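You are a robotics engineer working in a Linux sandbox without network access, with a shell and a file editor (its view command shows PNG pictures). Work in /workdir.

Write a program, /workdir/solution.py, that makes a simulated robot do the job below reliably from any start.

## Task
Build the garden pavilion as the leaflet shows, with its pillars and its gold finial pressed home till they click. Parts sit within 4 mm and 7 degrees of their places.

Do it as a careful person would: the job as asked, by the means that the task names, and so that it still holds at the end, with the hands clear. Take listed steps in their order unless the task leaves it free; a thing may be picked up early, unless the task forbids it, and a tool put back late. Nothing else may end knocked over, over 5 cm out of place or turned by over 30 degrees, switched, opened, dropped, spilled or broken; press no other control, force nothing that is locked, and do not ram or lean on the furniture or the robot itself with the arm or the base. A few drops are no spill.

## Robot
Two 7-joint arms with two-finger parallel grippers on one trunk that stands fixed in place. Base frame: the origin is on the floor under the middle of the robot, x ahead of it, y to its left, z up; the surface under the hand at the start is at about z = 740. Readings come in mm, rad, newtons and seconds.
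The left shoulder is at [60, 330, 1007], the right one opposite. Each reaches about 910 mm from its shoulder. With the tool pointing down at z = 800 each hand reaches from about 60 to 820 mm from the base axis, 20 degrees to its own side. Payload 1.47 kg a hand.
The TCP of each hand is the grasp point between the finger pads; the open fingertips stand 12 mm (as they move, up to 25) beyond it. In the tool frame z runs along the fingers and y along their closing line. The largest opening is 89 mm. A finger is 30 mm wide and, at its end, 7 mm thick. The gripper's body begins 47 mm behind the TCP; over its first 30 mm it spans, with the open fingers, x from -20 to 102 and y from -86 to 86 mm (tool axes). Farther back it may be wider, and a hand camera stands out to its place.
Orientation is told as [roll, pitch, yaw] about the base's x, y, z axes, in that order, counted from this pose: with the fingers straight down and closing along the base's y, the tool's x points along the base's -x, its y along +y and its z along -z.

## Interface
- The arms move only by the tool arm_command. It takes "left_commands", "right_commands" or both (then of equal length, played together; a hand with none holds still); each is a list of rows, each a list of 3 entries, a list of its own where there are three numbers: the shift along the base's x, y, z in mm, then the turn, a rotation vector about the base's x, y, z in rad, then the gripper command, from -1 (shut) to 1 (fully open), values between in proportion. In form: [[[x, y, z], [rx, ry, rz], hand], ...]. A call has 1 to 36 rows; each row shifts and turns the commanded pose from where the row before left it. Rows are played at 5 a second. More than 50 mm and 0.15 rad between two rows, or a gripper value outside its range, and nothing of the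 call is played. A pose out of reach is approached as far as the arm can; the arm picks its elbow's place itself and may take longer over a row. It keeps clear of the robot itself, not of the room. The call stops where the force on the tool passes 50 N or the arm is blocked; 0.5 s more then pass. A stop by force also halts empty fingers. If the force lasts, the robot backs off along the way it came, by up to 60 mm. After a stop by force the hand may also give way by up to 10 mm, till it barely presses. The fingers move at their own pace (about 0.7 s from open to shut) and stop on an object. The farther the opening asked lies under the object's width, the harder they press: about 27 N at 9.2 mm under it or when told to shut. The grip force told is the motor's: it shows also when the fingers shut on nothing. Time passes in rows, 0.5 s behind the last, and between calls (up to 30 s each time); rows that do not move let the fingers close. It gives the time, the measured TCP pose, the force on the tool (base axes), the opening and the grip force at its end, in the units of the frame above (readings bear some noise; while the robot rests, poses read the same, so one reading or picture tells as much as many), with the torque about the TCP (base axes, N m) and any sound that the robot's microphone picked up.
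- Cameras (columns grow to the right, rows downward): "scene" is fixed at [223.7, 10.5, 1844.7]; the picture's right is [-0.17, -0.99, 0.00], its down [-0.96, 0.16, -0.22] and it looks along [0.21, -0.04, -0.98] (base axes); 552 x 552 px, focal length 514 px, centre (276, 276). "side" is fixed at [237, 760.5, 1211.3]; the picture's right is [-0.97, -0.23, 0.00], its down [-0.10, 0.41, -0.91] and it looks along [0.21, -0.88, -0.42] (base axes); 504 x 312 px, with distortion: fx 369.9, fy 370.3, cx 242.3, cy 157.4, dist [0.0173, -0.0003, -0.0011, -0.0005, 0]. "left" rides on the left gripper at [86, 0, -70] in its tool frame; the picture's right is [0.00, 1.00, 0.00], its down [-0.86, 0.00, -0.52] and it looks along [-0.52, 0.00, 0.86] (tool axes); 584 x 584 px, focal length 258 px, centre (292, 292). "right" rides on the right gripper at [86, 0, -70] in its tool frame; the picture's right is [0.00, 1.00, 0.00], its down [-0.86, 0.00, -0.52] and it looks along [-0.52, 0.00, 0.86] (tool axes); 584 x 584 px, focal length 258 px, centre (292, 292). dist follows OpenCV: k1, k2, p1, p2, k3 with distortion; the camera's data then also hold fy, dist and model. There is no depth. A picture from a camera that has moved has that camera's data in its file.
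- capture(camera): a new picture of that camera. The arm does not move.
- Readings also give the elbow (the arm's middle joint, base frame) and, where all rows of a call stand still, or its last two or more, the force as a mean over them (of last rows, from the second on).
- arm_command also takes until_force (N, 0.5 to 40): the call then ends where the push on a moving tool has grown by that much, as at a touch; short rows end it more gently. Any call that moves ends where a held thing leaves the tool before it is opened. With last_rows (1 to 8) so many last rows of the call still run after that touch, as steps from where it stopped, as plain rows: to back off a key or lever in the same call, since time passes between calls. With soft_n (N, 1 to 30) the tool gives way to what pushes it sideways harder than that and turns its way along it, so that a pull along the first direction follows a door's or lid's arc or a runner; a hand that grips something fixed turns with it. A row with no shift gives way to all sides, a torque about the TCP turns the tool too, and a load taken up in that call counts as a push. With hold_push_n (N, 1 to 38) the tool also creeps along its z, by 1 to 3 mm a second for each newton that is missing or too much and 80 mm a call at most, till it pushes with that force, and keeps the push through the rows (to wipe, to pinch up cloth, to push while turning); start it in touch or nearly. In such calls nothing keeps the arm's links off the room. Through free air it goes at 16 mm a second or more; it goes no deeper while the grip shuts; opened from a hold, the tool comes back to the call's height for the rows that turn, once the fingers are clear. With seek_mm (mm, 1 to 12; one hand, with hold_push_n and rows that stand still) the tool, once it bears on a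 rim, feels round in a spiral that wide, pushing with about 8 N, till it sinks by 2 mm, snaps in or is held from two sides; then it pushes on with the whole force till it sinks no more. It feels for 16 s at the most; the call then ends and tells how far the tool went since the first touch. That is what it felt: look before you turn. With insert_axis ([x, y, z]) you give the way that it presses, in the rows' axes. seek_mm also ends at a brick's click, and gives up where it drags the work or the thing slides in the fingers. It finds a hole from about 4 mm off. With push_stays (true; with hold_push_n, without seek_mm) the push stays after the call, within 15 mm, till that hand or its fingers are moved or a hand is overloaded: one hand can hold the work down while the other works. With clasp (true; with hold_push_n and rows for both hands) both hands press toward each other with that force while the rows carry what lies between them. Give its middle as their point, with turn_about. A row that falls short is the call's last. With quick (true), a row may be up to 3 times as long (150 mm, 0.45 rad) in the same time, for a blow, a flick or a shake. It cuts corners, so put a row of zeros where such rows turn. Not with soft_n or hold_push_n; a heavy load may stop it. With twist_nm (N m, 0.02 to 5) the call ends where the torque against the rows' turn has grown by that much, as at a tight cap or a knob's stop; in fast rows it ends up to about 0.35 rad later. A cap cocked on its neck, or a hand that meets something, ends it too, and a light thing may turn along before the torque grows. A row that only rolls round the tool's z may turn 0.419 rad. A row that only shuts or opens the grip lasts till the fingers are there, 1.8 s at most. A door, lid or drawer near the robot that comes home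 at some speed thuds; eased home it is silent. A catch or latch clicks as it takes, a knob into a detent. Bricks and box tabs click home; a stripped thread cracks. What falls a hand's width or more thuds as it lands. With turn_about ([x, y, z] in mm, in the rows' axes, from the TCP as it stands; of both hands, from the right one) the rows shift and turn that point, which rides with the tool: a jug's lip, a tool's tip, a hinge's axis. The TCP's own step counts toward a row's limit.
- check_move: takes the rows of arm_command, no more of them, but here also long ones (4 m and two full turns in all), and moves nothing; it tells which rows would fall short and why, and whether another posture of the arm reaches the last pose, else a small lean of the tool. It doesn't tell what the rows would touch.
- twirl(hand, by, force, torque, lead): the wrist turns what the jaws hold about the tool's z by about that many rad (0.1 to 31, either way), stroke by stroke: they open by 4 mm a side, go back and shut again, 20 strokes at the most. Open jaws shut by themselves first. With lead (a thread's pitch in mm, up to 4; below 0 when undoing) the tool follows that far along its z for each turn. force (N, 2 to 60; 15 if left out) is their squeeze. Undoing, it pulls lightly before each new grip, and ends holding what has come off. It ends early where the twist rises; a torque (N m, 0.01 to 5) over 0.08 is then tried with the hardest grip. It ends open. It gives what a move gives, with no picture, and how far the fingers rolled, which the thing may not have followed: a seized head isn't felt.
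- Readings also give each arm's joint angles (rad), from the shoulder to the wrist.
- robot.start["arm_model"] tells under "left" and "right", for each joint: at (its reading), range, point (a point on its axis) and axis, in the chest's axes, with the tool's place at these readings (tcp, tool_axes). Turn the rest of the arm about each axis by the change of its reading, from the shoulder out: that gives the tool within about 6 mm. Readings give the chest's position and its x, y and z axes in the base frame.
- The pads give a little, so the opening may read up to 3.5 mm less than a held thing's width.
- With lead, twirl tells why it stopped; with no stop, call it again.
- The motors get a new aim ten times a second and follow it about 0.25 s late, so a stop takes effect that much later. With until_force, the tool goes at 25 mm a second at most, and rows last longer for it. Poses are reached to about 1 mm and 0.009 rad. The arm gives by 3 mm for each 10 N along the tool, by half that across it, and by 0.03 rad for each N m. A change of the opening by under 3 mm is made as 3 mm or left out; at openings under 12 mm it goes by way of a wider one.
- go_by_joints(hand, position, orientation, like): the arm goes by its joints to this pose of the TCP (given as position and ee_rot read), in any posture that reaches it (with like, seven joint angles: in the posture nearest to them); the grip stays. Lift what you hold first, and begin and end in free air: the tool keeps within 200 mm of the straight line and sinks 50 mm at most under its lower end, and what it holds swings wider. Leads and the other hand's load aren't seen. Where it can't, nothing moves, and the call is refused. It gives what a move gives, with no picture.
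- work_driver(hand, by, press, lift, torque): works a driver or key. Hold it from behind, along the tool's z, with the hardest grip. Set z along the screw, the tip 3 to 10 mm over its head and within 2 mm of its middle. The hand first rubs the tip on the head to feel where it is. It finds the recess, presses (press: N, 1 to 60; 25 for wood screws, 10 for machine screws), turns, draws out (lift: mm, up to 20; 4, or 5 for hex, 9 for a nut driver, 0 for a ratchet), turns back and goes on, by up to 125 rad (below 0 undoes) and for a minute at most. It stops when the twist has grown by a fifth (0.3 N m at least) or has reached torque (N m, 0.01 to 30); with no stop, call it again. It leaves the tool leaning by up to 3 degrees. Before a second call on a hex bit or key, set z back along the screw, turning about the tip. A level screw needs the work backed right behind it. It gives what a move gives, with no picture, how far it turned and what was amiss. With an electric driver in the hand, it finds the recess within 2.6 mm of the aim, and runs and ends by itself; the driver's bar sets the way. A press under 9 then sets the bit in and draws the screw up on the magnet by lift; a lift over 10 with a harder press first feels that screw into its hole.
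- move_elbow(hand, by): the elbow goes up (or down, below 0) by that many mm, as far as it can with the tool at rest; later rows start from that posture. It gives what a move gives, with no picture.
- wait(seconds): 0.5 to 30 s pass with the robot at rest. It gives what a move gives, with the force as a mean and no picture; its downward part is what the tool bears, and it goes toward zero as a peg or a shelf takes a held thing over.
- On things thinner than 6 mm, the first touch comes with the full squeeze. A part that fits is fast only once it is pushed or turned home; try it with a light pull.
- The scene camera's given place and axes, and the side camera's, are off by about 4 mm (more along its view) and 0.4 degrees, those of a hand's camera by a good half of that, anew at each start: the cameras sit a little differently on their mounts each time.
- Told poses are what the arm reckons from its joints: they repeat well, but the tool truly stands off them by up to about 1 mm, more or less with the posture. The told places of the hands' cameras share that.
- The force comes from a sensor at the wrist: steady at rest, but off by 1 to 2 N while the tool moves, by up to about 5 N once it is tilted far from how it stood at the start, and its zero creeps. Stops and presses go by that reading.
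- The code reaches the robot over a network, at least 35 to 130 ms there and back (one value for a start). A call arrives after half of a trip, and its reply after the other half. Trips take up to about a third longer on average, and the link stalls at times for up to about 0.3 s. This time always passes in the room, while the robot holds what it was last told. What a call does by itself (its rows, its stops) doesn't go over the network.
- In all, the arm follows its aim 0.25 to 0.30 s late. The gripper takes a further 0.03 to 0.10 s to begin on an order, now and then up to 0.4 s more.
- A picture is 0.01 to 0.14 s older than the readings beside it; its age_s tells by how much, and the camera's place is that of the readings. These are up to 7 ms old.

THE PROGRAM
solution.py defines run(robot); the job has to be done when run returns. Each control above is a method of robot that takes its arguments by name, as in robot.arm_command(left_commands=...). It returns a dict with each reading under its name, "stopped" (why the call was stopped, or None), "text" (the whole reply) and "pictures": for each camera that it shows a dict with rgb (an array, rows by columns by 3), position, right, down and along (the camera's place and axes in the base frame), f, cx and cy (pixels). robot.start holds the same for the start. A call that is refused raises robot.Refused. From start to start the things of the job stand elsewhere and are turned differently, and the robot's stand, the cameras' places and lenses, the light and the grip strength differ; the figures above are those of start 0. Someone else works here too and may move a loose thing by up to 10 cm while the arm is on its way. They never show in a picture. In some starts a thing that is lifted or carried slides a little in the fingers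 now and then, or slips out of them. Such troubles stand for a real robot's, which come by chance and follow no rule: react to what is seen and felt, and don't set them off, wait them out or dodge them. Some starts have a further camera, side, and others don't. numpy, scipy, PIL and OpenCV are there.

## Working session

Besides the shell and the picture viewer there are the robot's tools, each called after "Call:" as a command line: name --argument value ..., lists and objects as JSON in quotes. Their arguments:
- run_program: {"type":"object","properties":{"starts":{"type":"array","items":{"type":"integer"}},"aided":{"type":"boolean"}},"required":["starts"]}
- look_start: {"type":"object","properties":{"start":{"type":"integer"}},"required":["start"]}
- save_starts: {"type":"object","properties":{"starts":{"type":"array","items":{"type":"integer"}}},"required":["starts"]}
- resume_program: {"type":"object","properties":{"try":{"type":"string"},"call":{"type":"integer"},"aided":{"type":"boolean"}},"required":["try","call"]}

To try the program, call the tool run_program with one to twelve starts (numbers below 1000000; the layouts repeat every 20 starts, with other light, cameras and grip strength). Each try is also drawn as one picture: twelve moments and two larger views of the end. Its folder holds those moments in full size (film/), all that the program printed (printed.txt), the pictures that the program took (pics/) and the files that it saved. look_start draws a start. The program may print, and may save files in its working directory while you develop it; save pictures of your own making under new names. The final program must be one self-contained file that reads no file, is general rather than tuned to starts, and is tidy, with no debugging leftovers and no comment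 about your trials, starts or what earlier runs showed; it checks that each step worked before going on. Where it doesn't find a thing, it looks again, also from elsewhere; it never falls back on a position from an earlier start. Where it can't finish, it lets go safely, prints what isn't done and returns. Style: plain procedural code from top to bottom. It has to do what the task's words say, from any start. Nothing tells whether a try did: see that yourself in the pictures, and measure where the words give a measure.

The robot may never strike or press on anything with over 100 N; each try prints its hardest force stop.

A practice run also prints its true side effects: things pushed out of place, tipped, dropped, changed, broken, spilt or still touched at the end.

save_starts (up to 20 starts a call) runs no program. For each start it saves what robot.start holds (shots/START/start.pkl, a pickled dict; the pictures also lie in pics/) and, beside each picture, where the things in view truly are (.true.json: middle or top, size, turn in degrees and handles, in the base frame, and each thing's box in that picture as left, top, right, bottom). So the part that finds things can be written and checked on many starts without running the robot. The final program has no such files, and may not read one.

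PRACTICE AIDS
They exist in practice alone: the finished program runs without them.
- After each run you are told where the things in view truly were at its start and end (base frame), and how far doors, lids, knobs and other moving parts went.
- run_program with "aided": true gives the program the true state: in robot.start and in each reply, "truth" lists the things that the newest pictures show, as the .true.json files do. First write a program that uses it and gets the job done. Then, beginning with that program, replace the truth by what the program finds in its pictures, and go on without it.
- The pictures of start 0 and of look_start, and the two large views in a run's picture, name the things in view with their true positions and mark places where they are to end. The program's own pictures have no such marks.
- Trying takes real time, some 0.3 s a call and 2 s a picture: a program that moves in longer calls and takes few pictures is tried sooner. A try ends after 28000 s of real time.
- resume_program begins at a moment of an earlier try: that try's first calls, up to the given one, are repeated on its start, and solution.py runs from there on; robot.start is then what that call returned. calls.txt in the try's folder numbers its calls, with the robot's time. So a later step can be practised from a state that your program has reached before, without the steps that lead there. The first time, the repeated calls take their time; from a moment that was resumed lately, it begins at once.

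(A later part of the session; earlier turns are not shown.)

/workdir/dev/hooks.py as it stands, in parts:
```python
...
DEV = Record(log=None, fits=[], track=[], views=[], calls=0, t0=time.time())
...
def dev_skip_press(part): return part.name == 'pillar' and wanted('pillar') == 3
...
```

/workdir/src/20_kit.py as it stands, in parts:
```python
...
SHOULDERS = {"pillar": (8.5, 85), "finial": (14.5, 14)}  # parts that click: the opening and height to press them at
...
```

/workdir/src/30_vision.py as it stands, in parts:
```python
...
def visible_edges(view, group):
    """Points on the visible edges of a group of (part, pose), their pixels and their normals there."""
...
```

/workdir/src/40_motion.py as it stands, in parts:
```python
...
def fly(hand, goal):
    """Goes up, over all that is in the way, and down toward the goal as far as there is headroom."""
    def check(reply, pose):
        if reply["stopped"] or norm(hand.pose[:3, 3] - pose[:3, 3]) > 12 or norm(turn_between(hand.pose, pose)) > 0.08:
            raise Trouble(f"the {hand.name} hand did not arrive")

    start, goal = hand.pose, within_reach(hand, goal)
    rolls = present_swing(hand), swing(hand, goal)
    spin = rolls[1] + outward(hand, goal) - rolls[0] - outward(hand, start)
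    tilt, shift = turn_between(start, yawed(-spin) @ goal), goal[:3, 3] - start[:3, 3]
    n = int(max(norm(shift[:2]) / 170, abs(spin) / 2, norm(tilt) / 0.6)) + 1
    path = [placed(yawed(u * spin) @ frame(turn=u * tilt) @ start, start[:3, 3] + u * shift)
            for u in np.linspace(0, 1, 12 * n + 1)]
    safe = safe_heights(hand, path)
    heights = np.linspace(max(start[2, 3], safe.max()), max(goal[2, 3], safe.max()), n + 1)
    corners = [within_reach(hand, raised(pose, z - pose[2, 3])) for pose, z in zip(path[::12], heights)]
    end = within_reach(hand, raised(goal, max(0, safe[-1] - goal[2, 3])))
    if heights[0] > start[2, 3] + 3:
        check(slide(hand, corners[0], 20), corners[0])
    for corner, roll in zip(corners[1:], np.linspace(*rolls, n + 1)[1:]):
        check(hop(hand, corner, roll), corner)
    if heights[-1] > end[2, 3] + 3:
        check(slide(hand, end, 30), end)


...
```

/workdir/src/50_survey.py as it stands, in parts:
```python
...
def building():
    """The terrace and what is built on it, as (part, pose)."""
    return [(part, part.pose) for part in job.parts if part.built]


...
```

```bash
cd /workdir && cat src/60_plan.py src/70_handle.py src/80_main.py
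```

```text
# ---------------------------------------------------------------- planning

PLAY = 10  # the fingers open this much wider than a part


def leaflet():
    """The places of the parts, in the terrace's frame and in the leaflet's order, each with what bears it."""
    def place(name, x, y, z, yaw=0, on=()):
        return Record(name=name, pose=yawed(yaw, (x, y, z)), on=list(on), part=None)

    table = place("table", 0, 0, DECK)
    pillars = {(a, b): place("pillar", a * BAY, b * BAY, DECK) for a, b in CORNERS}
    railings = [place("railing", BAY, 0, DECK, PI / 2)] + [place("railing", 0, b * BAY, DECK) for b in SIDES]
    capitals = [place("capital", a * BAY, b * BAY, 109, on=[pillars[a, b]]) for a, b in CORNERS]
    blue = [place("blue beam", 0, b * BAY, 121, on=[pillars[a, b] for a in SIDES]) for b in SIDES]
    green = [place("green beam", a * BAY, 0, 132, PI / 2, [pillars[a, b] for b in SIDES]) for a in SIDES]
    large = place("large roof", 0, 0, 124, on=blue + green)
    storey = place("window storey", 0, 0, 174.4, on=[large])
    small = place("small roof", 0, 0, 195.4, on=[storey])
    finial = place("finial", 0, 0, 248.4, on=[small])
    return [table, *pillars.values(), *railings, *capitals, *blue, *green, large, storey, small, finial]


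def goal_of(place):
    """Where a place truly is, given where the parts that bear it stand."""
    if not place.on:
        return job.terrace.pose @ place.pose
    mouth = KIT[place.name].gates[-1][0] * UP
    poses = [under.part.pose @ inv(under.pose) @ place.pose for under in place.on]
    goal = job.terrace.pose @ place.pose
    if KIT[place.on[0].name].folds:
        goal = goal @ yawed(np.mean([turn_between(goal, pose)[2] for pose in poses]))
    return placed(goal, np.mean([apply(pose, mouth) for pose in poses], axis=0)) @ frame(-mouth)


def likenesses(kind):
    """The turns that leave a part looking the same."""
    turns = [yawed(a) for a in np.linspace(0, 2 * PI, kind.folds or 24, endpoint=False)]
    flip = frame(kind.middle, (PI, 0, 0)) @ frame(-kind.middle)
    return np.array(turns + [flip @ turn for turn in turns if kind.flips])


def holds(kind):
    """Yields the ways to hold a part, as the tool's pose in the part's frame and a cost."""
    height, depth, span = kind.grip
    tilts = np.array([0, 8, 15, 22, 30, 38, 45, 52, -15, -38, -45, -52]) * DEG
    for tilt, along, aside, shy in product(tilts, {0, span, -span}, (0, 4, 8), (0, 0.2, 0.4)):
        pad = np.array([-np.sign(tilt) * aside, 0, fingertip(kind.width) - depth * (1 - shy)])
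        if tilt or not aside:
            yield frame((along, 0, height)) @ DOWN @ frame(turn=(0, tilt, 0)) @ frame(-pad), \
                abs(along) / 8 + aside / 8 + 5 * shy


def strain(hand, poses, rise):
    """How awkward these poses of the tool are for an arm that also has to rise from them."""
    far = stretch(hand, poses + frame(rise * UP) - np.eye(4))
    roll = np.abs(swing(hand, poses))
    slant = np.arccos(np.clip(-poses[:, 2, 2], -1, 1))
    cost = 4 * ramp(far, 580, LONGEST) ** 2 + 3 * ramp(roll, 0, 140 * DEG) ** 4 + 0.1 * roll
    cost += slant / (10 * DEG) * np.where(poses[:, 2, 0] < -0.1, 3, 1)
    possible = (far < LONGEST) & (roll < 140 * DEG) & (slant < 55 * DEG) & (np.abs(poses[:, 2, 1]) < 0.3)
    return np.where(possible, cost, np.inf)


def crowding(pose, opening, obstacles, floor):
    """A cost for how near the hand comes to the obstacles; endless where it would touch them or the floor."""
    jaws, body = fingers(opening), PALM + [CAMERA_BODY]
    if apply(pose, skin(jaws, 99))[:, 2].min() < floor + 2 or apply(pose, skin(body, 99))[:, 2].min() < job.bench + 20:
        return np.inf
    local = apply(inv(pose), obstacles)
    near = (local[:, 2] < 40) & (np.abs(local[:, :2]).max(1) < 120)
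    gap = gap_to(jaws + body, local[near]).min(initial=99)
    return 4 * ramp(gap, 10, 2) ** 2 if gap > 1.5 else np.inf


def standing_pose(part):
    """The part's pose as the fingers will hold it: a slight lean is taken out."""
    return levelled(part.pose, part.kind.grip[0] * UP) if lean(part.pose) < 10 * DEG else part.pose


def plan(part, start, goal):
    """The best way to take a part from the start to the goal: its cost, the hand, and its hold at either end."""
    kind, obstacles, turns = part.kind, standing_points(part), likenesses(part.kind)
    ends = []
    for pose in (start, goal):
        points = apply(pose, kind.points)
        beside = obstacles[gap_to(kind.solids, apply(inv(pose), obstacles * (1, 1, 0) + points[:, 2].mean() * UP)) < 12]
        rise = max(beside[:, 2].max(initial=0) - points[:, 2].min(), 10) + HEADROOM
        ends.append((pose, rise, min(points[:, 2].min(), job.bench + 6)))
    options = []
    for (hold, cost), hand in product(holds(kind), job.hands):
        strains = [strain(hand, pose @ turns @ hold, rise) for pose, rise, _ in ends]
        strains[0] += part.failures * job.random.uniform(0, 3, len(turns))
        cost += 0.6 * hand.parked
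        options.append((cost + strains[0].min() + strains[1].min(), cost, hand, hold, strains))
    best = Record(cost=np.inf)
    for bound, cost, hand, hold, strains in sorted(options, key=lambda option: option[0]):
        if bound >= best.cost:
            break
        chosen = []
        for (pose, _, floor), costs in zip(ends, strains):
            checked = set()
            while (k := costs.argmin()) not in checked and cost + costs[k] < best.cost:
                costs[k] += crowding(pose @ turns[k] @ hold, kind.width + PLAY, obstacles, floor)
                checked.add(k)
            cost += costs[k]
            chosen.append(turns[k] @ hold)
        if cost < best.cost:
            best = Record(cost=cost, hand=hand, take=chosen[0], put=chosen[1])
    return best


# ---------------------------------------------------------------- taking and putting


def overhead(pose):
    """The pose with the same axes from which the camera looks straight at where the fingers would be."""
    return pose @ frame((-78, 0, -60))


def pick_up(hand, part, hold):
    """Measures the part afresh, grips it and lifts it clear."""
    kind, views = part.kind, []
    set_grip(hand, kind.width + PLAY)
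    for vantage, doubt in ((overhead, (2, 2, 0.7, 0.01, 0.01, 0.02)), (np.copy, (0.5, 0.5, 1, 0.01, 0.01, 0.01))):
        travel(hand, vantage(standing_pose(part) @ hold))
        views.append(look(hand))
        pose, _ = fit([(part, part.pose)], views, doubt)
        share, colour = seen_at(part, pose, views[-1]), colour_share(part, pose, views[-1:])
        note("pick look", part.name, share, colour, pose[:3, 3], pose[:3, 3] - part.pose[:3, 3], lean(pose) / DEG)  #DEV
        if share < 0.5 or colour < 0.4:
            lose(part)
            raise Trouble(f"the {part.name} is no longer where it was")
        part.pose = pose
    grasp = standing_pose(part) @ hold
    if feel(hand, raised(grasp, hand.pose[2, 3] - grasp[2, 3] - 12)) or feel(hand, grasp):
        if hand.pose[2, 3] > grasp[2, 3] + 1.5:
            raise Trouble(f"the fingers met something on their way to the {part.name}")
    set_grip(hand, 0)
    if abs(hand.opening - kind.width) > 2.5:
        set_grip(hand, max(kind.width, hand.opening) + PLAY)
        raise Trouble(f"the fingers did not get hold of the {part.name}")
    held = inv(hand.pose) @ standing_pose(part)
    hand.load, hand.load_pose, hand.gripped_pose = part, held, held
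    measure_load(hand, look(hand))  #DEV
    slide(hand, raised(hand.pose, 16), 4)


def measure_load(hand, view):
    """Finds how the load sits in the fingers, also if it has slid down or been turned by a touch."""
    def shown(pose):
        return seen_at(hand.load, pose, view, (0.15, 1))

    def fitted(pose, doubt):
        return fit([(hand.load, pose)], [view], doubt, view.tool)[0]

    firm, turnable = (0.2, 1, 0.8, 0.012, 0.006, 0.02), (1.5, 0.3, 1.5, 0.005, 0.06, 0.005)
    held = fitted(view.tool @ hand.gripped_pose, firm)
    if np.isnan(shown(held)):
        return
    slid = fitted(max((raised(held, -drop) for drop in np.arange(-3, 22, 0.5)), key=shown), firm)
    poses = [held, slid, fitted(held, turnable), fitted(slid, turnable)]
    shares = np.nan_to_num([shown(pose) for pose in poses])
    best = np.argmax(shares - (0, 0.15, 0.22, 0.3))
    d = lambda T: np.r_[apply(inv(view.tool) @ T, hand.load.kind.middle) - apply(hand.gripped_pose, hand.load.kind.middle), turn_between(hand.gripped_pose, inv(view.tool) @ T) / DEG]  #DEV
    note("  load", shares, d(poses[best]), "SLID" * bool(best))  #DEV
    if shares[best] > 0.4:
        hand.load_pose = view.load_pose = inv(view.tool) @ poses[best]
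        hand.gripped_pose = hand.load_pose if best else hand.gripped_pose


def sight(hand, place, views):
    """Adds a view, and measures the load, the building and the parts that bear the place, as far as they show."""
    view = look(hand)
    if hand.load:
        measure_load(hand, view)
    if len(visible_edges(view, building())[0]) < 150:
        return
    pose, share = fit(building(), [view], (2, 2, 1, 0.002, 0.002, 0.008))
    note("  building", share, pose[:3, 3] - job.terrace.pose[:3, 3], turn_between(job.terrace.pose, pose) * 1000, len(visible_edges(view, building())[0]))  #DEV
    if share < 0.45:
        raise Trouble("the pavilion is not where it was")
    motion = pose @ inv(job.terrace.pose)
    move_building(pose)
    for earlier in views:
        earlier.camera, earlier.tool = motion @ earlier.camera, motion @ earlier.tool
    views[1:] = [view]
    for under in place.on if hand.load else ():
        part = under.part
        before = part.pose  #DEV
        part.pose, share = fit([(part, part.pose)], views, (0.3, 0.3, 0.05, 0.002, 0.002, 0.004))
        note("  under", part.name, share, part.pose[:3, 3] - before[:3, 3], (inv(job.terrace.pose) @ part.pose)[:3, 3], lean(part.pose) / DEG)  #DEV


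def aim(hand, place, height):
    """The tool's pose that has the load so high above its place."""
    return raised(goal_of(place), height) @ inv(hand.load_pose) @ frame((*hand.nudge, 0))


def offset(hand, place):
    """How high the load is above its place, how far it is aside in the tool's axes, and how far turned."""
    load, goal = hand.pose @ hand.load_pose, aim(hand, place, 0) @ hand.load_pose
    shift = load[:3, 3] - goal[:3, 3]
    return shift[2], shift[:2] @ hand.pose[:2, :2], turn_between(load, goal)[2] * bool(hand.load.kind.folds)


def line_up(hand, place, gate, room, views):
    """Brings the load just above a gate. The arm only takes small corrections along with a longer step."""
    for _ in range(6):
        sight(hand, place, views)
        height, aside, turn = offset(hand, place)
        note(" line up", height - gate, aside, turn * 1000)  #DEV
        if np.hypot(norm(aside / np.minimum(room, 1.2)), turn / 0.02) < 0.6 and height < gate + 14:
            break
        if height < gate + 6:
            slide(hand, aim(hand, place, gate + 15))
            height = gate + 15
        feel(hand, aim(hand, place, min(gate + 12, height - 3.5)), 2 if height < gate + 20 else 4)


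def sink(hand, place, height, force):
    """Lowers the load straight down to a height above its place, or till it is held up. Returns its height."""
    start = raised(hand.pose, -1)
    end = raised(hand.pose, height - offset(hand, place)[0])
    play(hand, [start] + line(start, end, 1.3), until_force=force)
    note(" lowered", hand.nudge, force, *offset(hand, place)[:2], hand.force)  #DEV
    return offset(hand, place)[0]


def thread(hand, place, gate, room, stop, views):
    """Lowers the load through a gate. Where it catches, it is lifted and tried where the gap most likely is."""
    spots = np.stack(np.meshgrid(*[np.linspace(-4, 4, 41)] * 2, indexing="ij"), -1)
    odds, proven = np.exp(-norm(spots / (0.6, 0.4), axis=-1)), hand.nudge
    through = max(stop, 0) + 3.3
    for _ in range(12):
        likeliest = ndimage.gaussian_filter(odds, 3 * np.minimum(room, 1), mode="constant").argmax()
        hand.nudge = proven + spots.reshape(-1, 2)[likeliest]
        line_up(hand, place, gate, room, views)
        height = sink(hand, place, stop, 3)
        for force in (6, 10):
            if through < height < gate - 5:
                height = sink(hand, place, stop, force)
        if height < -4.5:
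            raise Trouble(f"nothing bears the {place.name}")
        if height < through:
            return
        sight(hand, place, views)
        tried = hand.nudge - proven + offset(hand, place)[1]
        odds *= 1 - 0.85 * np.exp(-norm((spots - tried) / room, axis=-1) ** 3)
        slide(hand, raised(hand.pose, max(gate - height, 0) + 8), 4)
    raise Trouble(f"the {place.name} does not go into its place")


def press_home(hand):
    """Presses straight down, step by step, till a click is heard, then eases off."""
    start, relaxed = hand.pose, hand.command
    for _ in range(14):
        if job.clicked or hand.force[2] > 34 or start[2, 3] - hand.pose[2, 3] > 5:
            break
        if play(hand, [raised(start, hand.pose[2, 3] - start[2, 3] - 2)])["stopped"]:
            break
    note("pressed", job.clicked, hand.force, start[2, 3] - hand.pose[2, 3])  #DEV
    play(hand, line(hand.command, raised(relaxed, hand.pose[2, 3] - start[2, 3]), 6), hand.command)


def press_shoulder(hand, place):
    """Presses the part in the place home with the fingertips on its shoulder, where they cannot slide."""
    opening, height = SHOULDERS[place.name]
    tips = apply(goal_of(place), height * UP)
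    pose = yawed(heading(-hand.pose[:3, 0]), tips + fingertip(opening) * UP) @ DOWN
    slide(hand, raised(hand.pose, 45))
    slide(hand, raised(pose, 20))
    set_grip(hand, opening)
    if not feel(hand, raised(pose, -5), 1.3, 3):
        raise Trouble(f"the {place.name} is not in its place")
    press_home(hand)
    set_grip(hand, opening + PLAY)


def let_go(hand):
    part = hand.load
    part.pose, hand.load = hand.pose @ hand.load_pose, None
    set_grip(hand, part.kind.width + PLAY)


def put_in(hand, place):
    part, views, hand.nudge, job.clicked = hand.load, [], np.zeros(2), False
    gates = part.kind.gates
    hover = gates[0][0] + HEADROOM
    travel(hand, overhead(aim(hand, place, hover)))
    sight(hand, place, views)
    travel(hand, aim(hand, place, hover))
    for (gate, *room), stop in zip(gates, [next_gate[0] + 12 for next_gate in gates[1:]] + [-6]):
        thread(hand, place, gate, room, stop, views)
    if part.name in SHOULDERS and not dev_skip_press(part):  #DEV
      if part.name in SHOULDERS:
        press_home(hand)
    let_go(hand)
    if part.name in SHOULDERS and not job.clicked:
        press_shoulder(hand, place)
    views = []
    slide(hand, raised(hand.pose, hover + 15))
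    sight(hand, place, views)
    travel(hand, overhead(raised(hand.pose, -30)))
    sight(hand, place, views)
    goal = goal_of(place)
    part.pose, share = fit([(part, goal)], views, (1, 1, 1.5, 0.004, 0.004, 0.015))
    note("PLACED", part.name, share, (inv(job.terrace.pose) @ part.pose)[:3, 3], part.pose[:3, 3] - goal[:3, 3], turn_between(goal, part.pose) / DEG)  #DEV
    part.built, place.part = True, part


# ---------------------------------------------------------------- the job


def next_move():
    """Of the places of the leaflet's next step the one hardest to fill, the best part for it, and the plan."""
    empty = [place for place in job.places if not place.part]
    name = empty[0].name
    search(name)
    moves = [min(((place, part, plan(part, standing_pose(part), goal_of(place))) for part in loose(name)),
                 key=lambda move: move[2].cost) for place in empty if place.name == name]
    return max(moves, key=lambda move: move[2].cost)


def get_ready(robot):
    job.robot, job.bench, job.random, job.places = robot, 740.0, np.random.default_rng(0), leaflet()
    job.hands = left, right = new_hand("left", 1), new_hand("right", -1)
    job.clicked = False
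    keep(robot.start)
    left.command, right.command = left.pose, right.pose
    middle = np.array([480, -60, job.bench])
    job.terrace = new_part("terrace", frame(middle))
    job.terrace.built, job.parts, job.last_seen = True, [job.terrace], {}
    find_terrace(right, [middle])
    for hand in (right, left):
        calibrate(hand)
        survey(hand, job.terrace.pose[:3, 3] + (-30, 295 * hand.side, 0))


def run(robot):
    get_ready(robot)
    troubles = 0
    while not job.places[-1].part and troubles < 4:
        dev_checkpoint()  #DEV
        try:
            place, part, way = next_move()
            note("=====", place.name, way.hand.name, way.cost, np.arcsin(way.put[2, 0]) / DEG)  #DEV
            part.pose = part.pose @ way.take @ inv(way.put)
            part.failures += 1
            pick_up(way.hand, part, way.put)
            put_in(way.hand, place)
        except Trouble as trouble:
            note("TROUBLE", trouble)  #DEV
            troubles += 1
            for hand in job.hands:
                if hand.load and hand.opening < 2:
                    look(hand)
                    hand.load.pose = hand.pose @ hand.load_pose
                    lose(hand.load)
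                    hand.load = None
                if hand.load:
                    return
            if "slipped" in str(trouble):  #DEV
                survey(way.hand, job.last_seen[part.name])  #DEV
    for hand in job.hands:
        park(hand)
```

```bash
cd /workdir && cat build.py dev/hooks.py dev/ed.py dev/resume.py dev/load.py dev/sh.py dev/t_load.py sm lg; ls runs | tail -30
```

```text
import sys,glob,re
# usage: build.py final | build.py dev [extra file]
mode=sys.argv[1]
text=''.join(open(f).read() for f in sorted(glob.glob('/workdir/src/*.py')))
if mode=='final':
    text=''.join(l for l in text.splitlines(True) if not l.rstrip().endswith('#DEV')).rstrip()+'\n'
else:
    text+=open('/workdir/dev/hooks.py').read()
    if len(sys.argv)>2: text+=open(sys.argv[2]).read()
    text+='''
_run = run
def run(robot):
    try: _run(robot)
    finally:
        note('real', time.time() - DEV.t0, 'cpu', time.process_time()); dev_save()
'''
open('/workdir/solution.py','w').write(text)
compile(text,'solution.py','exec');print(len(text.splitlines()),'lines')
import pickle, time, os
np.set_printoptions(suppress=True, precision=2, linewidth=200)
DEV = Record(log=None, fits=[], track=[], views=[], calls=0, t0=time.time())
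def note(*a):
    if DEV.log is None: DEV.log = open('log.txt', 'w')
    print(f'[{DEV.calls}]', *[round(float(x), 3) if isinstance(x, (float, np.floating)) else x for x in a], file=DEV.log, flush=True)
def dev_fit(group, views, doubt, axes, result, share, change):
    DEV.fits.append(dict(call=DEV.calls, group=[(id(p), p.name, T) for p, T in group], views=[v.index for v in views], cams=[(v.camera, v.tool) for v in views], doubt=doubt, axes=axes, result=result, share=share, change=change, parts=[(id(p), p.name, p.pose) for p in job.parts]))
def dev_view(v):
    DEV.calls += 1; v.index = len(DEV.views)
    DEV.views.append(dict(call=DEV.calls, png=cv2.imencode('.jpg', v.rgb, [cv2.IMWRITE_JPEG_QUALITY, 98, cv2.IMWRITE_JPEG_SAMPLING_FACTOR, cv2.IMWRITE_JPEG_SAMPLING_FACTOR_444])[1], camera=v.camera, tool=v.tool, f=v.f, centre=v.centre, opening=v.opening, hand=v.hand.name, grey=v.hand.grey, load=v.load and (id(v.load), v.load.name), load_pose=v.load_pose))
def dev_save():
    pickle.dump(dict(views=DEV.views, fits=DEV.fits, track=DEV.track, bench=job.bench), open('dev.pkl', 'wb'))
def dev_call(hand, reply, want, n, options):
    DEV.calls += 1
    extra = {k: v for k, v in reply.items() if not k.startswith(('left', 'right', 'chest', 'clock', 'text', 'pict', 'stopped', 'truth', 'stops so'))}
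    note('    .', hand.name[0], n, options or '', 't', reply['clock'], hand.pose[:3, 3].round(1), 'err', (hand.pose[:3, 3] - want[:3, 3]).round(1), (turn_between(want, hand.pose) * 1000).round(), 'F', hand.force, 'w', float(hand.opening), 'j', hand.joints.round(1), (reply['stopped'] or '')[:95], extra or '')
def dev_checkpoint():
    os.makedirs('state', exist_ok=True)
    pickle.dump({k: v for k, v in vars(job).items() if k != 'robot'}, open(f'state/{DEV.calls}.pkl', 'wb'))
def dev_fk(hand, q):
    m = job.robot.start.get('arm_model') and job.robot.start['arm_model'][hand.name]
    if not m: return np.zeros(3)
    T = np.eye(4)
    for p, a, d in zip(m['point'], m['axis'], q - np.array(m['at'])): T = T @ frame(p, np.array(a) * d) @ frame(-np.array(p))
    return apply(T, m['tcp'])
def dev_sag(hand, before):
    P = np.array([dev_fk(hand, before + u * (hand.joints - before)) for u in np.linspace(0, 1, 11)])
    E = P - np.linspace(P[0], P[-1], 11)
    return 'sag %.0f side %.0f' % (E[:, 2].min(), norm(E[:, :2], axis=1).max())
def dev_skip_press(part): return part.name == 'pillar' and wanted('pillar') == 3
cv2.setNumThreads(1)
def dev_threads():
    import ctypes
        L = ctypes.CDLL(l)
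        for n in ('openblas_set_num_threads', 'scipy_openblas_set_num_threads64_', 'scipy_openblas_set_num_threads', 'openblas_set_num_threads64_'):
            if hasattr(L, n): getattr(L, n)(1)
try: dev_threads()
except Exception as e: print(e)
import glob
def sub(f,a,b):
    f=glob.glob(f'/workdir/src/{f}*.py')[0];s=open(f).read(); assert s.count(a)>=1,(f,a); open(f,'w').write(s.replace(a,b))
def fn(f,name,text):
    """replace top-level def name"""
    import re
    f=glob.glob(f'/workdir/src/{f}*.py')[0];s=open(f).read();a=s.index(f'\ndef {name}(')+1
    m=re.search(r'\n\n\n(?=\S|\Z)',s[a:]);b=a+m.end() if m else len(s)
    open(f,'w').write(s[:a]+(text.strip('\n')+'\n\n\n' if text else '')+s[b:])
# resume.py RUN.START CALL : writes dev/x_resume.py
import sys,glob,base64,zlib,pickle
n=sys.argv[1].split('.');d=glob.glob(f'/workdir/runs/{int(n[0]):03d}_*start'+(n[1] if len(n)>1 else '*'))[0]
S=pickle.load(open(f'{d}/state/{sys.argv[2]}.pkl','rb'))
for p in S['parts']: p.kind=None
b=base64.b64encode(zlib.compress(pickle.dumps(S))).decode()
open('/workdir/dev/x_resume.py','w').write(f"""
import base64, zlib
def get_ready(robot):
    vars(job).update(pickle.loads(zlib.decompress(base64.b64decode('{b}'))))
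    job.robot = robot; DEV.calls = {sys.argv[2]}
    for p in job.parts: p.kind = KIT[p.name]
    old = job.places; job.places = leaflet()
    for a, b in zip(job.places, old): a.part = b.part
    keep(robot.start)
""")
print(d)
import sys,glob,pickle
sys.path.insert(0,'/workdir/dev')
from vis import tile
for f in sorted(glob.glob('/workdir/src/*.py'))+['/workdir/dev/hooks.py']: exec(compile(open(f).read(),f,'exec'))
DEV.log=sys.stdout
job.random=np.random.default_rng(0);job.parts=[];job.bench=740.
def rundir(n): n=str(n).split('.');return glob.glob(f'/workdir/runs/{int(n[0]):03d}_start'+(n[1] if len(n)>1 else '*'))[0]
def load(n):
    D=pickle.load(open(rundir(n)+'/dev.pkl','rb'));job.bench=D['bench'];return D
def view(D,i,cam=None):
    v=D['views'][i];rgb=cv2.imdecode(v['png'],1)
    ld=v['load'] and new_part(v['load'][1],v['tool']@v['load_pose'])
    return Record(index=i,call=v['call'],rgb=rgb,light=(rgb.astype('f')/255)**2.2,camera=v['camera'],tool=v['tool'],f=v['f'],centre=v['centre'],opening=v['opening'],hand=Record(name=v['hand'],grey=v['grey']),load=ld,load_pose=v['load_pose'],maps={},free=None)
def draw(v,group,size=500,half=None,centre=None,col=(0,255,255),gam=0.8):
    P=np.vstack([project(v,apply(T,p.kind.points)) for p,T in group]).clip(0,583) if group else np.array([[0,0],[583,583]])
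    c=(P.min(0)+P.max(0))/2 if centre is None else np.array(centre,float)
    h=half or np.ptp(P,axis=0).max()/2+12;s=size/(2*h)
    M=np.array([[s,0,-(c[0]-h)*s],[0,s,-(c[1]-h)*s]])
    im=cv2.warpAffine(v.rgb[:,:,::-1],M,(size,size),flags=cv2.INTER_CUBIC);im=(255*(im/255.)**gam).astype('uint8')
    if group and col:
        for u in visible_edges(v,group)[1]:
            q=M@np.r_[u,1];cv2.circle(im,(int(q[0]*8),int(q[1]*8)),6 if s>2 else 2,col,-1,cv2.LINE_AA,3)
    cv2.putText(im,f'v{v.index} c{v.call}',(2,12),0,.4,(255,255,255),1)
    return im
def refit_setup(D,k):
    F=D['fits'][k];ps={i:new_part(n,T) for i,n,T in F['parts']};job.parts=list(ps.values())
    group=[(ps.get(i) or new_part(n,T),T) for i,n,T in F['group']]
    V=[view(D,i) for i in F['views']]
    for v,i in zip(V,F['views']):
        if v.load: v.load=ps.get(D['views'][i]['load'][0],v.load)
    return F,group,V
def moved(group,result): M=result@inv(group[0][1]);return [(p,M@T) for p,T in group]
def save(ims,n,name='a'): cv2.imwrite(f'/workdir/pics/{name}.png',tile(ims,n))
# sh.py RUN size half cx cy call[:name]...  draws the last fits of those calls
from dev.load import *
D=load(sys.argv[1]);size=int(sys.argv[2]);half=float(sys.argv[3]) or None;ims=[]
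cen=tuple(map(float,sys.argv[4].split(','))) if ',' in sys.argv[4] else None
for a in sys.argv[5:]:
    c,_,name=a.partition(':');vi=min(range(len(D['views'])),key=lambda i:abs(D['views'][i]['call']-int(c)))
    ks=[k for k,F in enumerate(D['fits']) if F['views'][-1]==vi and F['group'][0][1].startswith(name.rstrip('-'))]
    if not ks: job.parts=[];ims.append(draw(view(D,vi),[],size,half,cen));continue
    F,g,V=refit_setup(D,ks[-1]);g=moved(g,F['result']);v=V[-1]
    ims.append(draw(v,g,size,half,cen,col=None if name.endswith('-') else (0,255,255)))
save(ims,max(1,min(len(ims),1300//size)))
from dev.load import *
import io
# replays measure_load; with a pretended earlier grip (drop, pitch) to test the recovery
fake=eval(sys.argv[1]);St={}
for run in sys.argv[2:]:
    D=load(run);hand=Record();last=None;n=0
    for k,F in enumerate(D['fits']):
        if F['doubt'][1]==1 and F['doubt'][0]<.4 and (k==0 or D['fits'][k-1]['views']!=F['views']):
            F,g,V=refit_setup(D,k);v=V[0];v.camera,v.tool=F['cams'][0];new=F['group'][0][0]!=last;last=F['group'][0][0];n=0 if new else n+1
            if new: hand.gripped_pose=hand.load_pose=true=inv(v.tool)@g[0][1]
            if fake and (n not in(1,2)): continue
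            if fake:
                pad=frame((0,0,18));hand.gripped_pose=hand.load_pose=frame((0,0,-fake[0]))@pad@frame(turn=(0,fake[1]*DEG,0))@inv(pad)@true
            hand.load=v.load=g[0][0];DEV.log=io.StringIO();DEV.calls=F['call'];t=time.time();measure_load(hand,v);o=DEV.log.getvalue();DEV.fits=[]
            e=np.r_[(hand.load_pose[:3,3]-true[:3,3])[::2],turn_between(true,hand.load_pose)[1]/DEG]
            St.setdefault(hand.load.name,[]).append(np.r_[e,seen_at(hand.load,v.tool@hand.load_pose,v,(.15,1)),time.time()-t])
            if not fake and 'SLID' in o: print(run,hand.load.name,o.strip(),e)
            if fake and (abs(e)>(1,2,1.5)).any(): print('MISS',run,hand.load.name,o.strip()[:40],e)
for n,X in St.items(): X=np.array(X);print(n,len(X),np.nanmedian(X,0),np.nanstd(X,0))
#!/bin/bash
# sm RUN.START : one line per part
/workdir/lg $1 ${2:-0} ${3:-99999} | grep -E "=====|lowered|TROUBLE|pressed|real|search|gone|REFUSED|SLID|PLACED|NOTE" | sed -E 's/^\[[0-9]+\] lowered (\[[^]]*\]) ([0-9]+) ([-0-9]+\.[0-9])[0-9]* .*/\1f\2 h\3/; s/\[-?0\. -?0\.\]//; s/f3 //; s/^\[[0-9]+\] pressed (\w+) \[[^ ]+ [^ ]+ ([^]]+)\].*/\1 \2N/; s/^\[[0-9]+\] PLACED [a-z ]+ ([0-9na.]+) \[[^]]*\] (\[[^]]*\]).*/OK \1 \2/; s/(===== [a-z ]+[0-9]\.[0-9])[0-9]* -?0\.0$/\1/' | cut -c1-170 | awk '/=====/{print ""} {printf "%s | ", $0}' | sed 's/===== //'; echo
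#!/bin/bash
# lg RUN[.START] FROM TO [all]
n=$(printf %03d ${1%%.*}); s='*'; [[ $1 == *.* ]] && s=${1##*.}
f=$(ls -d /workdir/runs/${n}_start$s | head -1)/log.txt
awk -v a=${2:-0} -v b=${3:-99999} '{ if (match($0,/^\[[0-9]+\]/)) c=substr($0,2,RLENGTH-2)+0; if (c>=a && c<=b) print }' $f | { if [ -z "$4" ]; then grep -v '\]     \. '; else sed -E 's/ j \[[^]]*\]//; s/stopped in row ([0-9]+) \([a-z ]*\): the force on the tool/STOP \1/'; fi; } | sed -E 's/ +/ /g; s/\[ /[/g; s/ \]/]/g' | cut -c1-${W:-200}
002_start0
003_start0
004_start0
005_start0
006_start0
007_start2
008_start12
008_start13
008_start17
008_start18
008_start2
008_start3
009_start6
010_start6
011_start1
011_start4
011_start6
011_start9
012_start9
013_start0
013_start10
013_start11
013_start2
013_start3
013_start5
013_start7
013_start8
```

View /workdir/start0/pics/000_side.png

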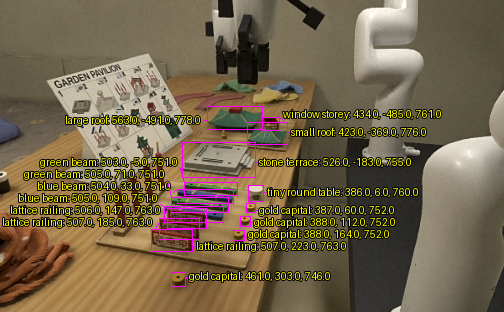

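```bash
cd /workdir && cat > /tmp/e.py <<'EOF'
from dev.ed import *
sub('70','''    if len(visible_edges(view, building())[0]) < 150:
        return
''','''    views[1:] = [view]
    if len(visible_edges(view, building())[0]) < 150:
        return
''')
sub('70','''    for earlier in views:
        earlier.camera, earlier.tool = motion @ earlier.camera, motion @ earlier.tool
    views[1:] = [view]
''','''    for earlier in views[:-1]:
        earlier.camera, earlier.tool = motion @ earlier.camera, motion @ earlier.tool
''')
sub('70','share < 0.5 or colour < 0.4','not (share > 0.5 and share + colour > 1)')
sub('70','''    if part.name in SHOULDERS and not dev_skip_press(part):  #DEV
      if part.name in SHOULDERS:
''','''    if part.name in SHOULDERS:
''')
sub('40','''    heights = np.linspace(max(start[2, 3], safe.max()), max(goal[2, 3], safe.max()), n + 1)
''','''    heights = np.maximum(np.linspace(start[2, 3], goal[2, 3], n + 1), ndimage.maximum_filter1d(safe, 25)[::12])
''')
EOF
python3 -c "exec(open('/tmp/e.py').read())"; sed -i '/^def dev_skip_press/d' dev/hooks.py; ls runs/013_start0 runs/013_start0/state; sed -n 654,660p runs/013_start0/calls.txt | cut -c1-200; python3 dev/resume.py 13.0 656 && python3 build.py dev dev/x_resume.py
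```

```text
runs/013_start0:
calls.txt
dev.pkl
film
film.png
log.txt
pics
printed.txt
solution.py
state

runs/013_start0/state:
103.pkl
148.pkl
208.pkl
251.pkl
287.pkl
334.pkl
381.pkl
416.pkl
450.pkl
476.pkl
510.pkl
541.pkl
570.pkl
597.pkl
60.pkl
627.pkl
656.pkl
654 1146.2 s capture
655 1148.6 s go_by_joints
656 1149.0 s capture
657 1151.7 s arm_command
658 1153.3 s go_by_joints
659 1155.1 s go_by_joints
660 1156.5 s arm_command
/workdir/runs/013_start0
1357 lines
```

Call:
resume_program --try "013_start0" --call 656

```text
start 0: the program ran to its end; ended at 1332 s after 138 calls; force stops 0; side effects: none; picture: runs/014_start0/film.png
truly, at the start (base frame, mm): stone terrace middle [526.0, -183.0, 755.0], turned -90.0 degrees; tiny round table middle [386.0, 6.0, 760.0], turned -91.0 degrees; gold capital middle [461.0, 303.0, 746.0], turned -139.0 degrees; gold capital middle [388.0, 164.0, 752.0], turned -91.0 degrees; gold capital middle [388.0, 112.0, 752.0], turned -91.0 degrees; gold capital middle [387.0, 60.0, 752.0], turned -91.0 degrees; lattice railing middle [507.0, 223.0, 763.0], turned -1.0 degrees; lattice railing middle [507.0, 185.0, 763.0], turned -1.0 degrees; lattice railing middle [506.0, 147.0, 763.0], turned -1.0 degrees; blue beam middle [505.0, 109.0, 751.0], turned -1.0 degrees; blue beam middle [504.0, 33.0, 751.0], turned -1.0 degrees; green beam middle [505.0, 71.0, 751.0], turned -1.0 degrees; green beam middle [503.0, -5.0, 751.0], turned -1.0 degrees; large roof middle [563.0, -491.0, 778.0], turned -91.0 degrees; window storey middle [434.0, -485.0, 761.0], turned -157.0 degrees; small roof middle [423.0, -369.0, 776.0], turned -91.0 degrees
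truly, at the end (base frame, mm): stone terrace middle [525.0, -182.0, 755.0], turned -91.0 degrees; tiny round table middle [537.0, -182.0, 778.0], turned -117.0 degrees; gold capital middle [587.0, -232.0, 855.0], turned 158.0 degrees; gold capital middle [588.0, -132.0, 855.0], turned -159.0 degrees; gold capital middle [487.0, -232.0, 855.0], turned -158.0 degrees; gold capital middle [488.0, -131.0, 855.0], turned -119.0 degrees; lattice railing middle [538.0, -232.0, 781.0], turned 0.0 degrees; lattice railing middle [539.0, -132.0, 781.0], turned 0.0 degrees; lattice railing middle [588.0, -182.0, 781.0], turned 89.0 degrees; blue beam middle [537.0, -232.0, 866.0], turned -1.0 degrees; blue beam middle [538.0, -131.0, 866.0], turned -1.0 degrees; green beam middle [487.0, -182.0, 877.0], turned 89.0 degrees; green beam middle [588.0, -183.0, 877.0], turned 89.0 degrees; large roof middle [538.0, -182.0, 896.0], turned -91.0 degrees; window storey middle [539.0, -181.0, 928.0], turned 179.0 degrees; small roof middle [539.0, -181.0, 964.0], turned -91.0 degrees
```

```bash
cd /workdir && ./lg 14.0 0 9999
```

```text
[656] ===== large roof right 0.079 -0.0
[660] pick look large roof 0.951 0.974 [563.92 -491.38 744.81] [0. 0.04 -0.32] 0.137
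[662] pick look large roof 0.936 0.944 [563.79 -491.36 745.03] [-0.14 0.02 0.22] 0.186
[666] load [0.77 0.81 0.93 0.94] [-0.44 0.14 0.38 0.04 0.13 -0.15] 
[671] load [0.79 0.8 0.88 0.76] [-0.38 0.16 0.32 0.07 0.24 -0.13] 
[671] building 0.84 [0.4 0.13 -0.12] [-0.19 -2.01 0.23] 469
[671] under blue beam 1.0 [0.28 -0.12 0.] [0.19 50.36 121.3] 0.279
[671] under blue beam 0.901 [0.4 0.03 0.] [0.76 -50.65 121.04] 0.171
[671] under green beam 0.997 [-0.04 0.02 0.] [50.18 -0.23 132.21] 0.227
[671] under green beam nan [0. 0. 0.] [-50.23 -0.5 132.12] 0.18
[673] load [0.85 0.87 0.94 0.93] [-0.37 0.17 0.31 0.13 0.12 -0.12] 
[673] line up 24.564 [-0.02 1.] -1.054
[675] load [0.77 0.89 0.93 0.93] [-0.35 0.15 0.3 0.16 0.12 -0.1] 
[675] line up 13.571 [-0.75 -1.63] -0.966
[677] load [0.78 0.82 0.91 0.94] [-0.32 -0.08 0.27 0.02 0.16 -0.03] 
[677] line up 9.551 [0.17 0.53] 0.462
[679] load [0.82 0.87 0.93 0.93] [-0.34 0.16 0.29 0.18 0.13 -0.1] 
[679] line up 6.048 [0.34 -0.34] -0.612
[681] load [0.78 0.83 0.9 0.89] [-0.35 0.13 0.29 0.22 0.14 -0.07] 
[681] line up 2.813 [-0.21 -0.65] 0.131
[684] load [0.76 0.79 0.92 0.89] [-0.38 0.14 0.32 0.17 0.13 -0.1] 
[684] line up 11.695 [-0.33 0.44] -4.728
[686] lowered [0. 0.] 3 0.091 [1.29 -1.22] [-0.9 -0.4 0.7]
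[691] PLACED large roof 0.826 [0.69 0.11 123.94] [0.4 0.37 -0.23] [0.04 0.16 -0.21]
[691] ===== window storey right 0.373 -0.0
[697] pick look window storey 0.929 0.665 [435.11 -485.96 744.87] [-0.07 -0.4 -0.37] 0.135
[699] pick look window storey 0.803 0.816 [434.93 -485.84 744.97] [-0.18 0.12 0.1] 0.246
[703] load [0.87 0.87 0.87 0.87] [-0.33 0.02 -0.4 0.27 0.2 0.16] 
[708] load [0.9 0.9 0.9 0.9] [-0.3 0.02 -0.39 0.28 0.14 0.06] 
[708] building 0.865 [0.04 -0.07 -0.52] [-0.96 -1.3 -0.3] 192
[708] under large roof 0.87 [0.05 -0.03 -0.] [0.74 0.08 123.94] 0.262
[710] load [0.87 0.87 0.87 0.87] [-0.34 0.02 -0.37 0.3 0.12 0.05] 
[710] line up 24.546 [-0.05 -0.46] -2.23
[712] load [0.89 0.89 0.88 0.88] [-0.32 0.01 -0.39 0.32 0.16 0.09] 
[712] line up 12.294 [0.08 0.75] -2.112
[714] load [0.81 0.81 0.81 0.81] [-0.32 0.01 -0.38 0.32 0.14 0.08] 
[714] line up 9.214 [0.32 -0.6] 6.617
[716] load [0.88 0.88 0.88 0.88] [-0.32 0.01 -0.39 0.32 0.14 0.08] 
[716] line up 6.001 [-0.94 0.15] -1.696
[718] load [0.84 0.85 0.85 0.85] [-0.27 -0.01 -0.42 0.42 0.18 0.06] 
[718] line up 2.175 [0.37 -0.54] -2.326
[721] load [0.86 0.86 0.86 0.86] [-0.34 0. -0.4 0.31 0.2 0.08] 
[721] line up 11.532 [0.15 0.28] 6.744
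[722] lowered [0. 0.] 3 -0.368 [0.21 -0.16] [-1.1 -0.2 1.]
[727] PLACED window storey 0.88 [1.01 0.24 173.24] [0.15 0.14 -1.1] [0.04 -0.03 -0.4]
[727] ===== small roof right 0.072 -0.0
[731] pick look small roof 0.99 0.903 [424.05 -368.93 745.54] [0.04 0.38 0.07] 0.223
[733] pick look small roof 0.866 0.849 [424.03 -368.94 745.7] [-0.02 -0.01 0.16] 0.228
[737] load [0.71 0.75 0.74 0.73] [-0.11 0.36 0.46 0.14 0.01 0.03] 
[742] load [0.8 0.8 0.79 0.8] [-0.13 0.32 0.52 0.26 -0.03 0.09] 
[742] building 0.864 [0.72 0.34 -0.28] [0.33 -0.24 1.18] 346
[742] under window storey 0.938 [-0.03 -0.04 -0.] [0.98 0.2 173.23] 0.292
[744] load [0.84 0.83 0.82 0.82] [-0.12 0.33 0.48 0.23 -0.04 0.07] 
[744] line up 24.582 [-0.54 0.14] -0.057
[746] load [0.81 0.82 0.8 0.8] [-0.11 0.33 0.48 0.31 -0.04 0.1] 
[746] line up 13.124 [-0.28 0.07] 0.363
[747] lowered [0. 0.] 3 1.124 [0.59 0.07] [-1. -0.2 0.9]
[752] PLACED small roof 0.897 [1.07 0.33 195.03] [0.11 0.15 0.8] [0.24 0.16 0.01]
[752] ===== finial right 0.916 -0.0
[757] pick look finial 0.882 0.999 [568.14 -348.64 745.67] [-0.14 0.18 0.59] 0.098
[759] pick look finial 0.818 1.0 [568.16 -348.66 745.08] [0.02 -0.02 -0.59] 0.114
[763] load [0.8 0.8 0.79 0.79] [0.24 -0.06 -0.11 0.1 0.09 0.] 
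[768] load [0.81 0.8 0.8 0.8] [0.19 0.03 -0.07 0.36 0.03 -0.] 
[768] building 0.886 [-0.19 -0.14 0.09] [-0.09 0.39 0.3] 219
[768] under small roof 0.931 [0.02 0.01 0.] [1.1 0.34 195.03] 0.05
[770] load [0.75 0.74 0.76 0.76] [0.19 -0. -0.05 0.27 0.18 0.] 
[770] building 0.874 [-0.93 -0.27 -0.94] [-0.35 1.58 0.94] 255
[770] under small roof 0.907 [0.01 0.02 -0.] [1.11 0.36 195.03] 0.077
[770] line up 26.204 [0.27 -0.04] 0.0
[772] load [0.76 0.77 0.77 0.77] [0.19 -0.01 -0.03 0.23 0.15 0.] 
[772] building 0.813 [-0.26 0.13 -0.16] [-0.1 1.02 -0.6] 214
[772] under small roof 0.896 [0.01 0.03 -0.] [1.12 0.39 195.03] 0.14
[772] line up 11.629 [0.25 0.42] 0.0
[774] load [0.78 0.79 0.77 0.76] [0.2 0. -0.08 0.36 0.1 0.] 
[774] building 0.828 [-0.34 -0.06 -0.07] [0.14 0.85 -2.01] 203
[774] under small roof 0.914 [0.01 0.01 -0.] [1.14 0.4 195.03] 0.201
[774] line up 8.721 [-0.61 -0.13] -0.0
[776] load [0.78 0.77 0.76 0.76] [0.23 0.01 -0.12 0.4 0.08 -0.] 
[776] building 0.862 [-0.22 -0.02 0.23] [0.25 0.19 0.19] 186
[776] under small roof 0.928 [0. 0.02 -0.] [1.14 0.42 195.03] 0.24
[776] line up 5.215 [0.23 -0.01] 0.0
[777] lowered [0. 0.] 3 2.116 [0.74 -0.12] [-1.5 -0.4 1.1]
[784] pressed True [-2.5 0.1 16.3] 2.0
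[788] building 0.892 [-0.33 0.38 -0.93] [-1.48 1.21 3.27] 155
[791] PLACED finial 0.792 [2.39 0.12 250.46] [1.12 0.12 2.43] [0.06 0.01 -0.]
[794] real 1213.046 cpu 20.344
```

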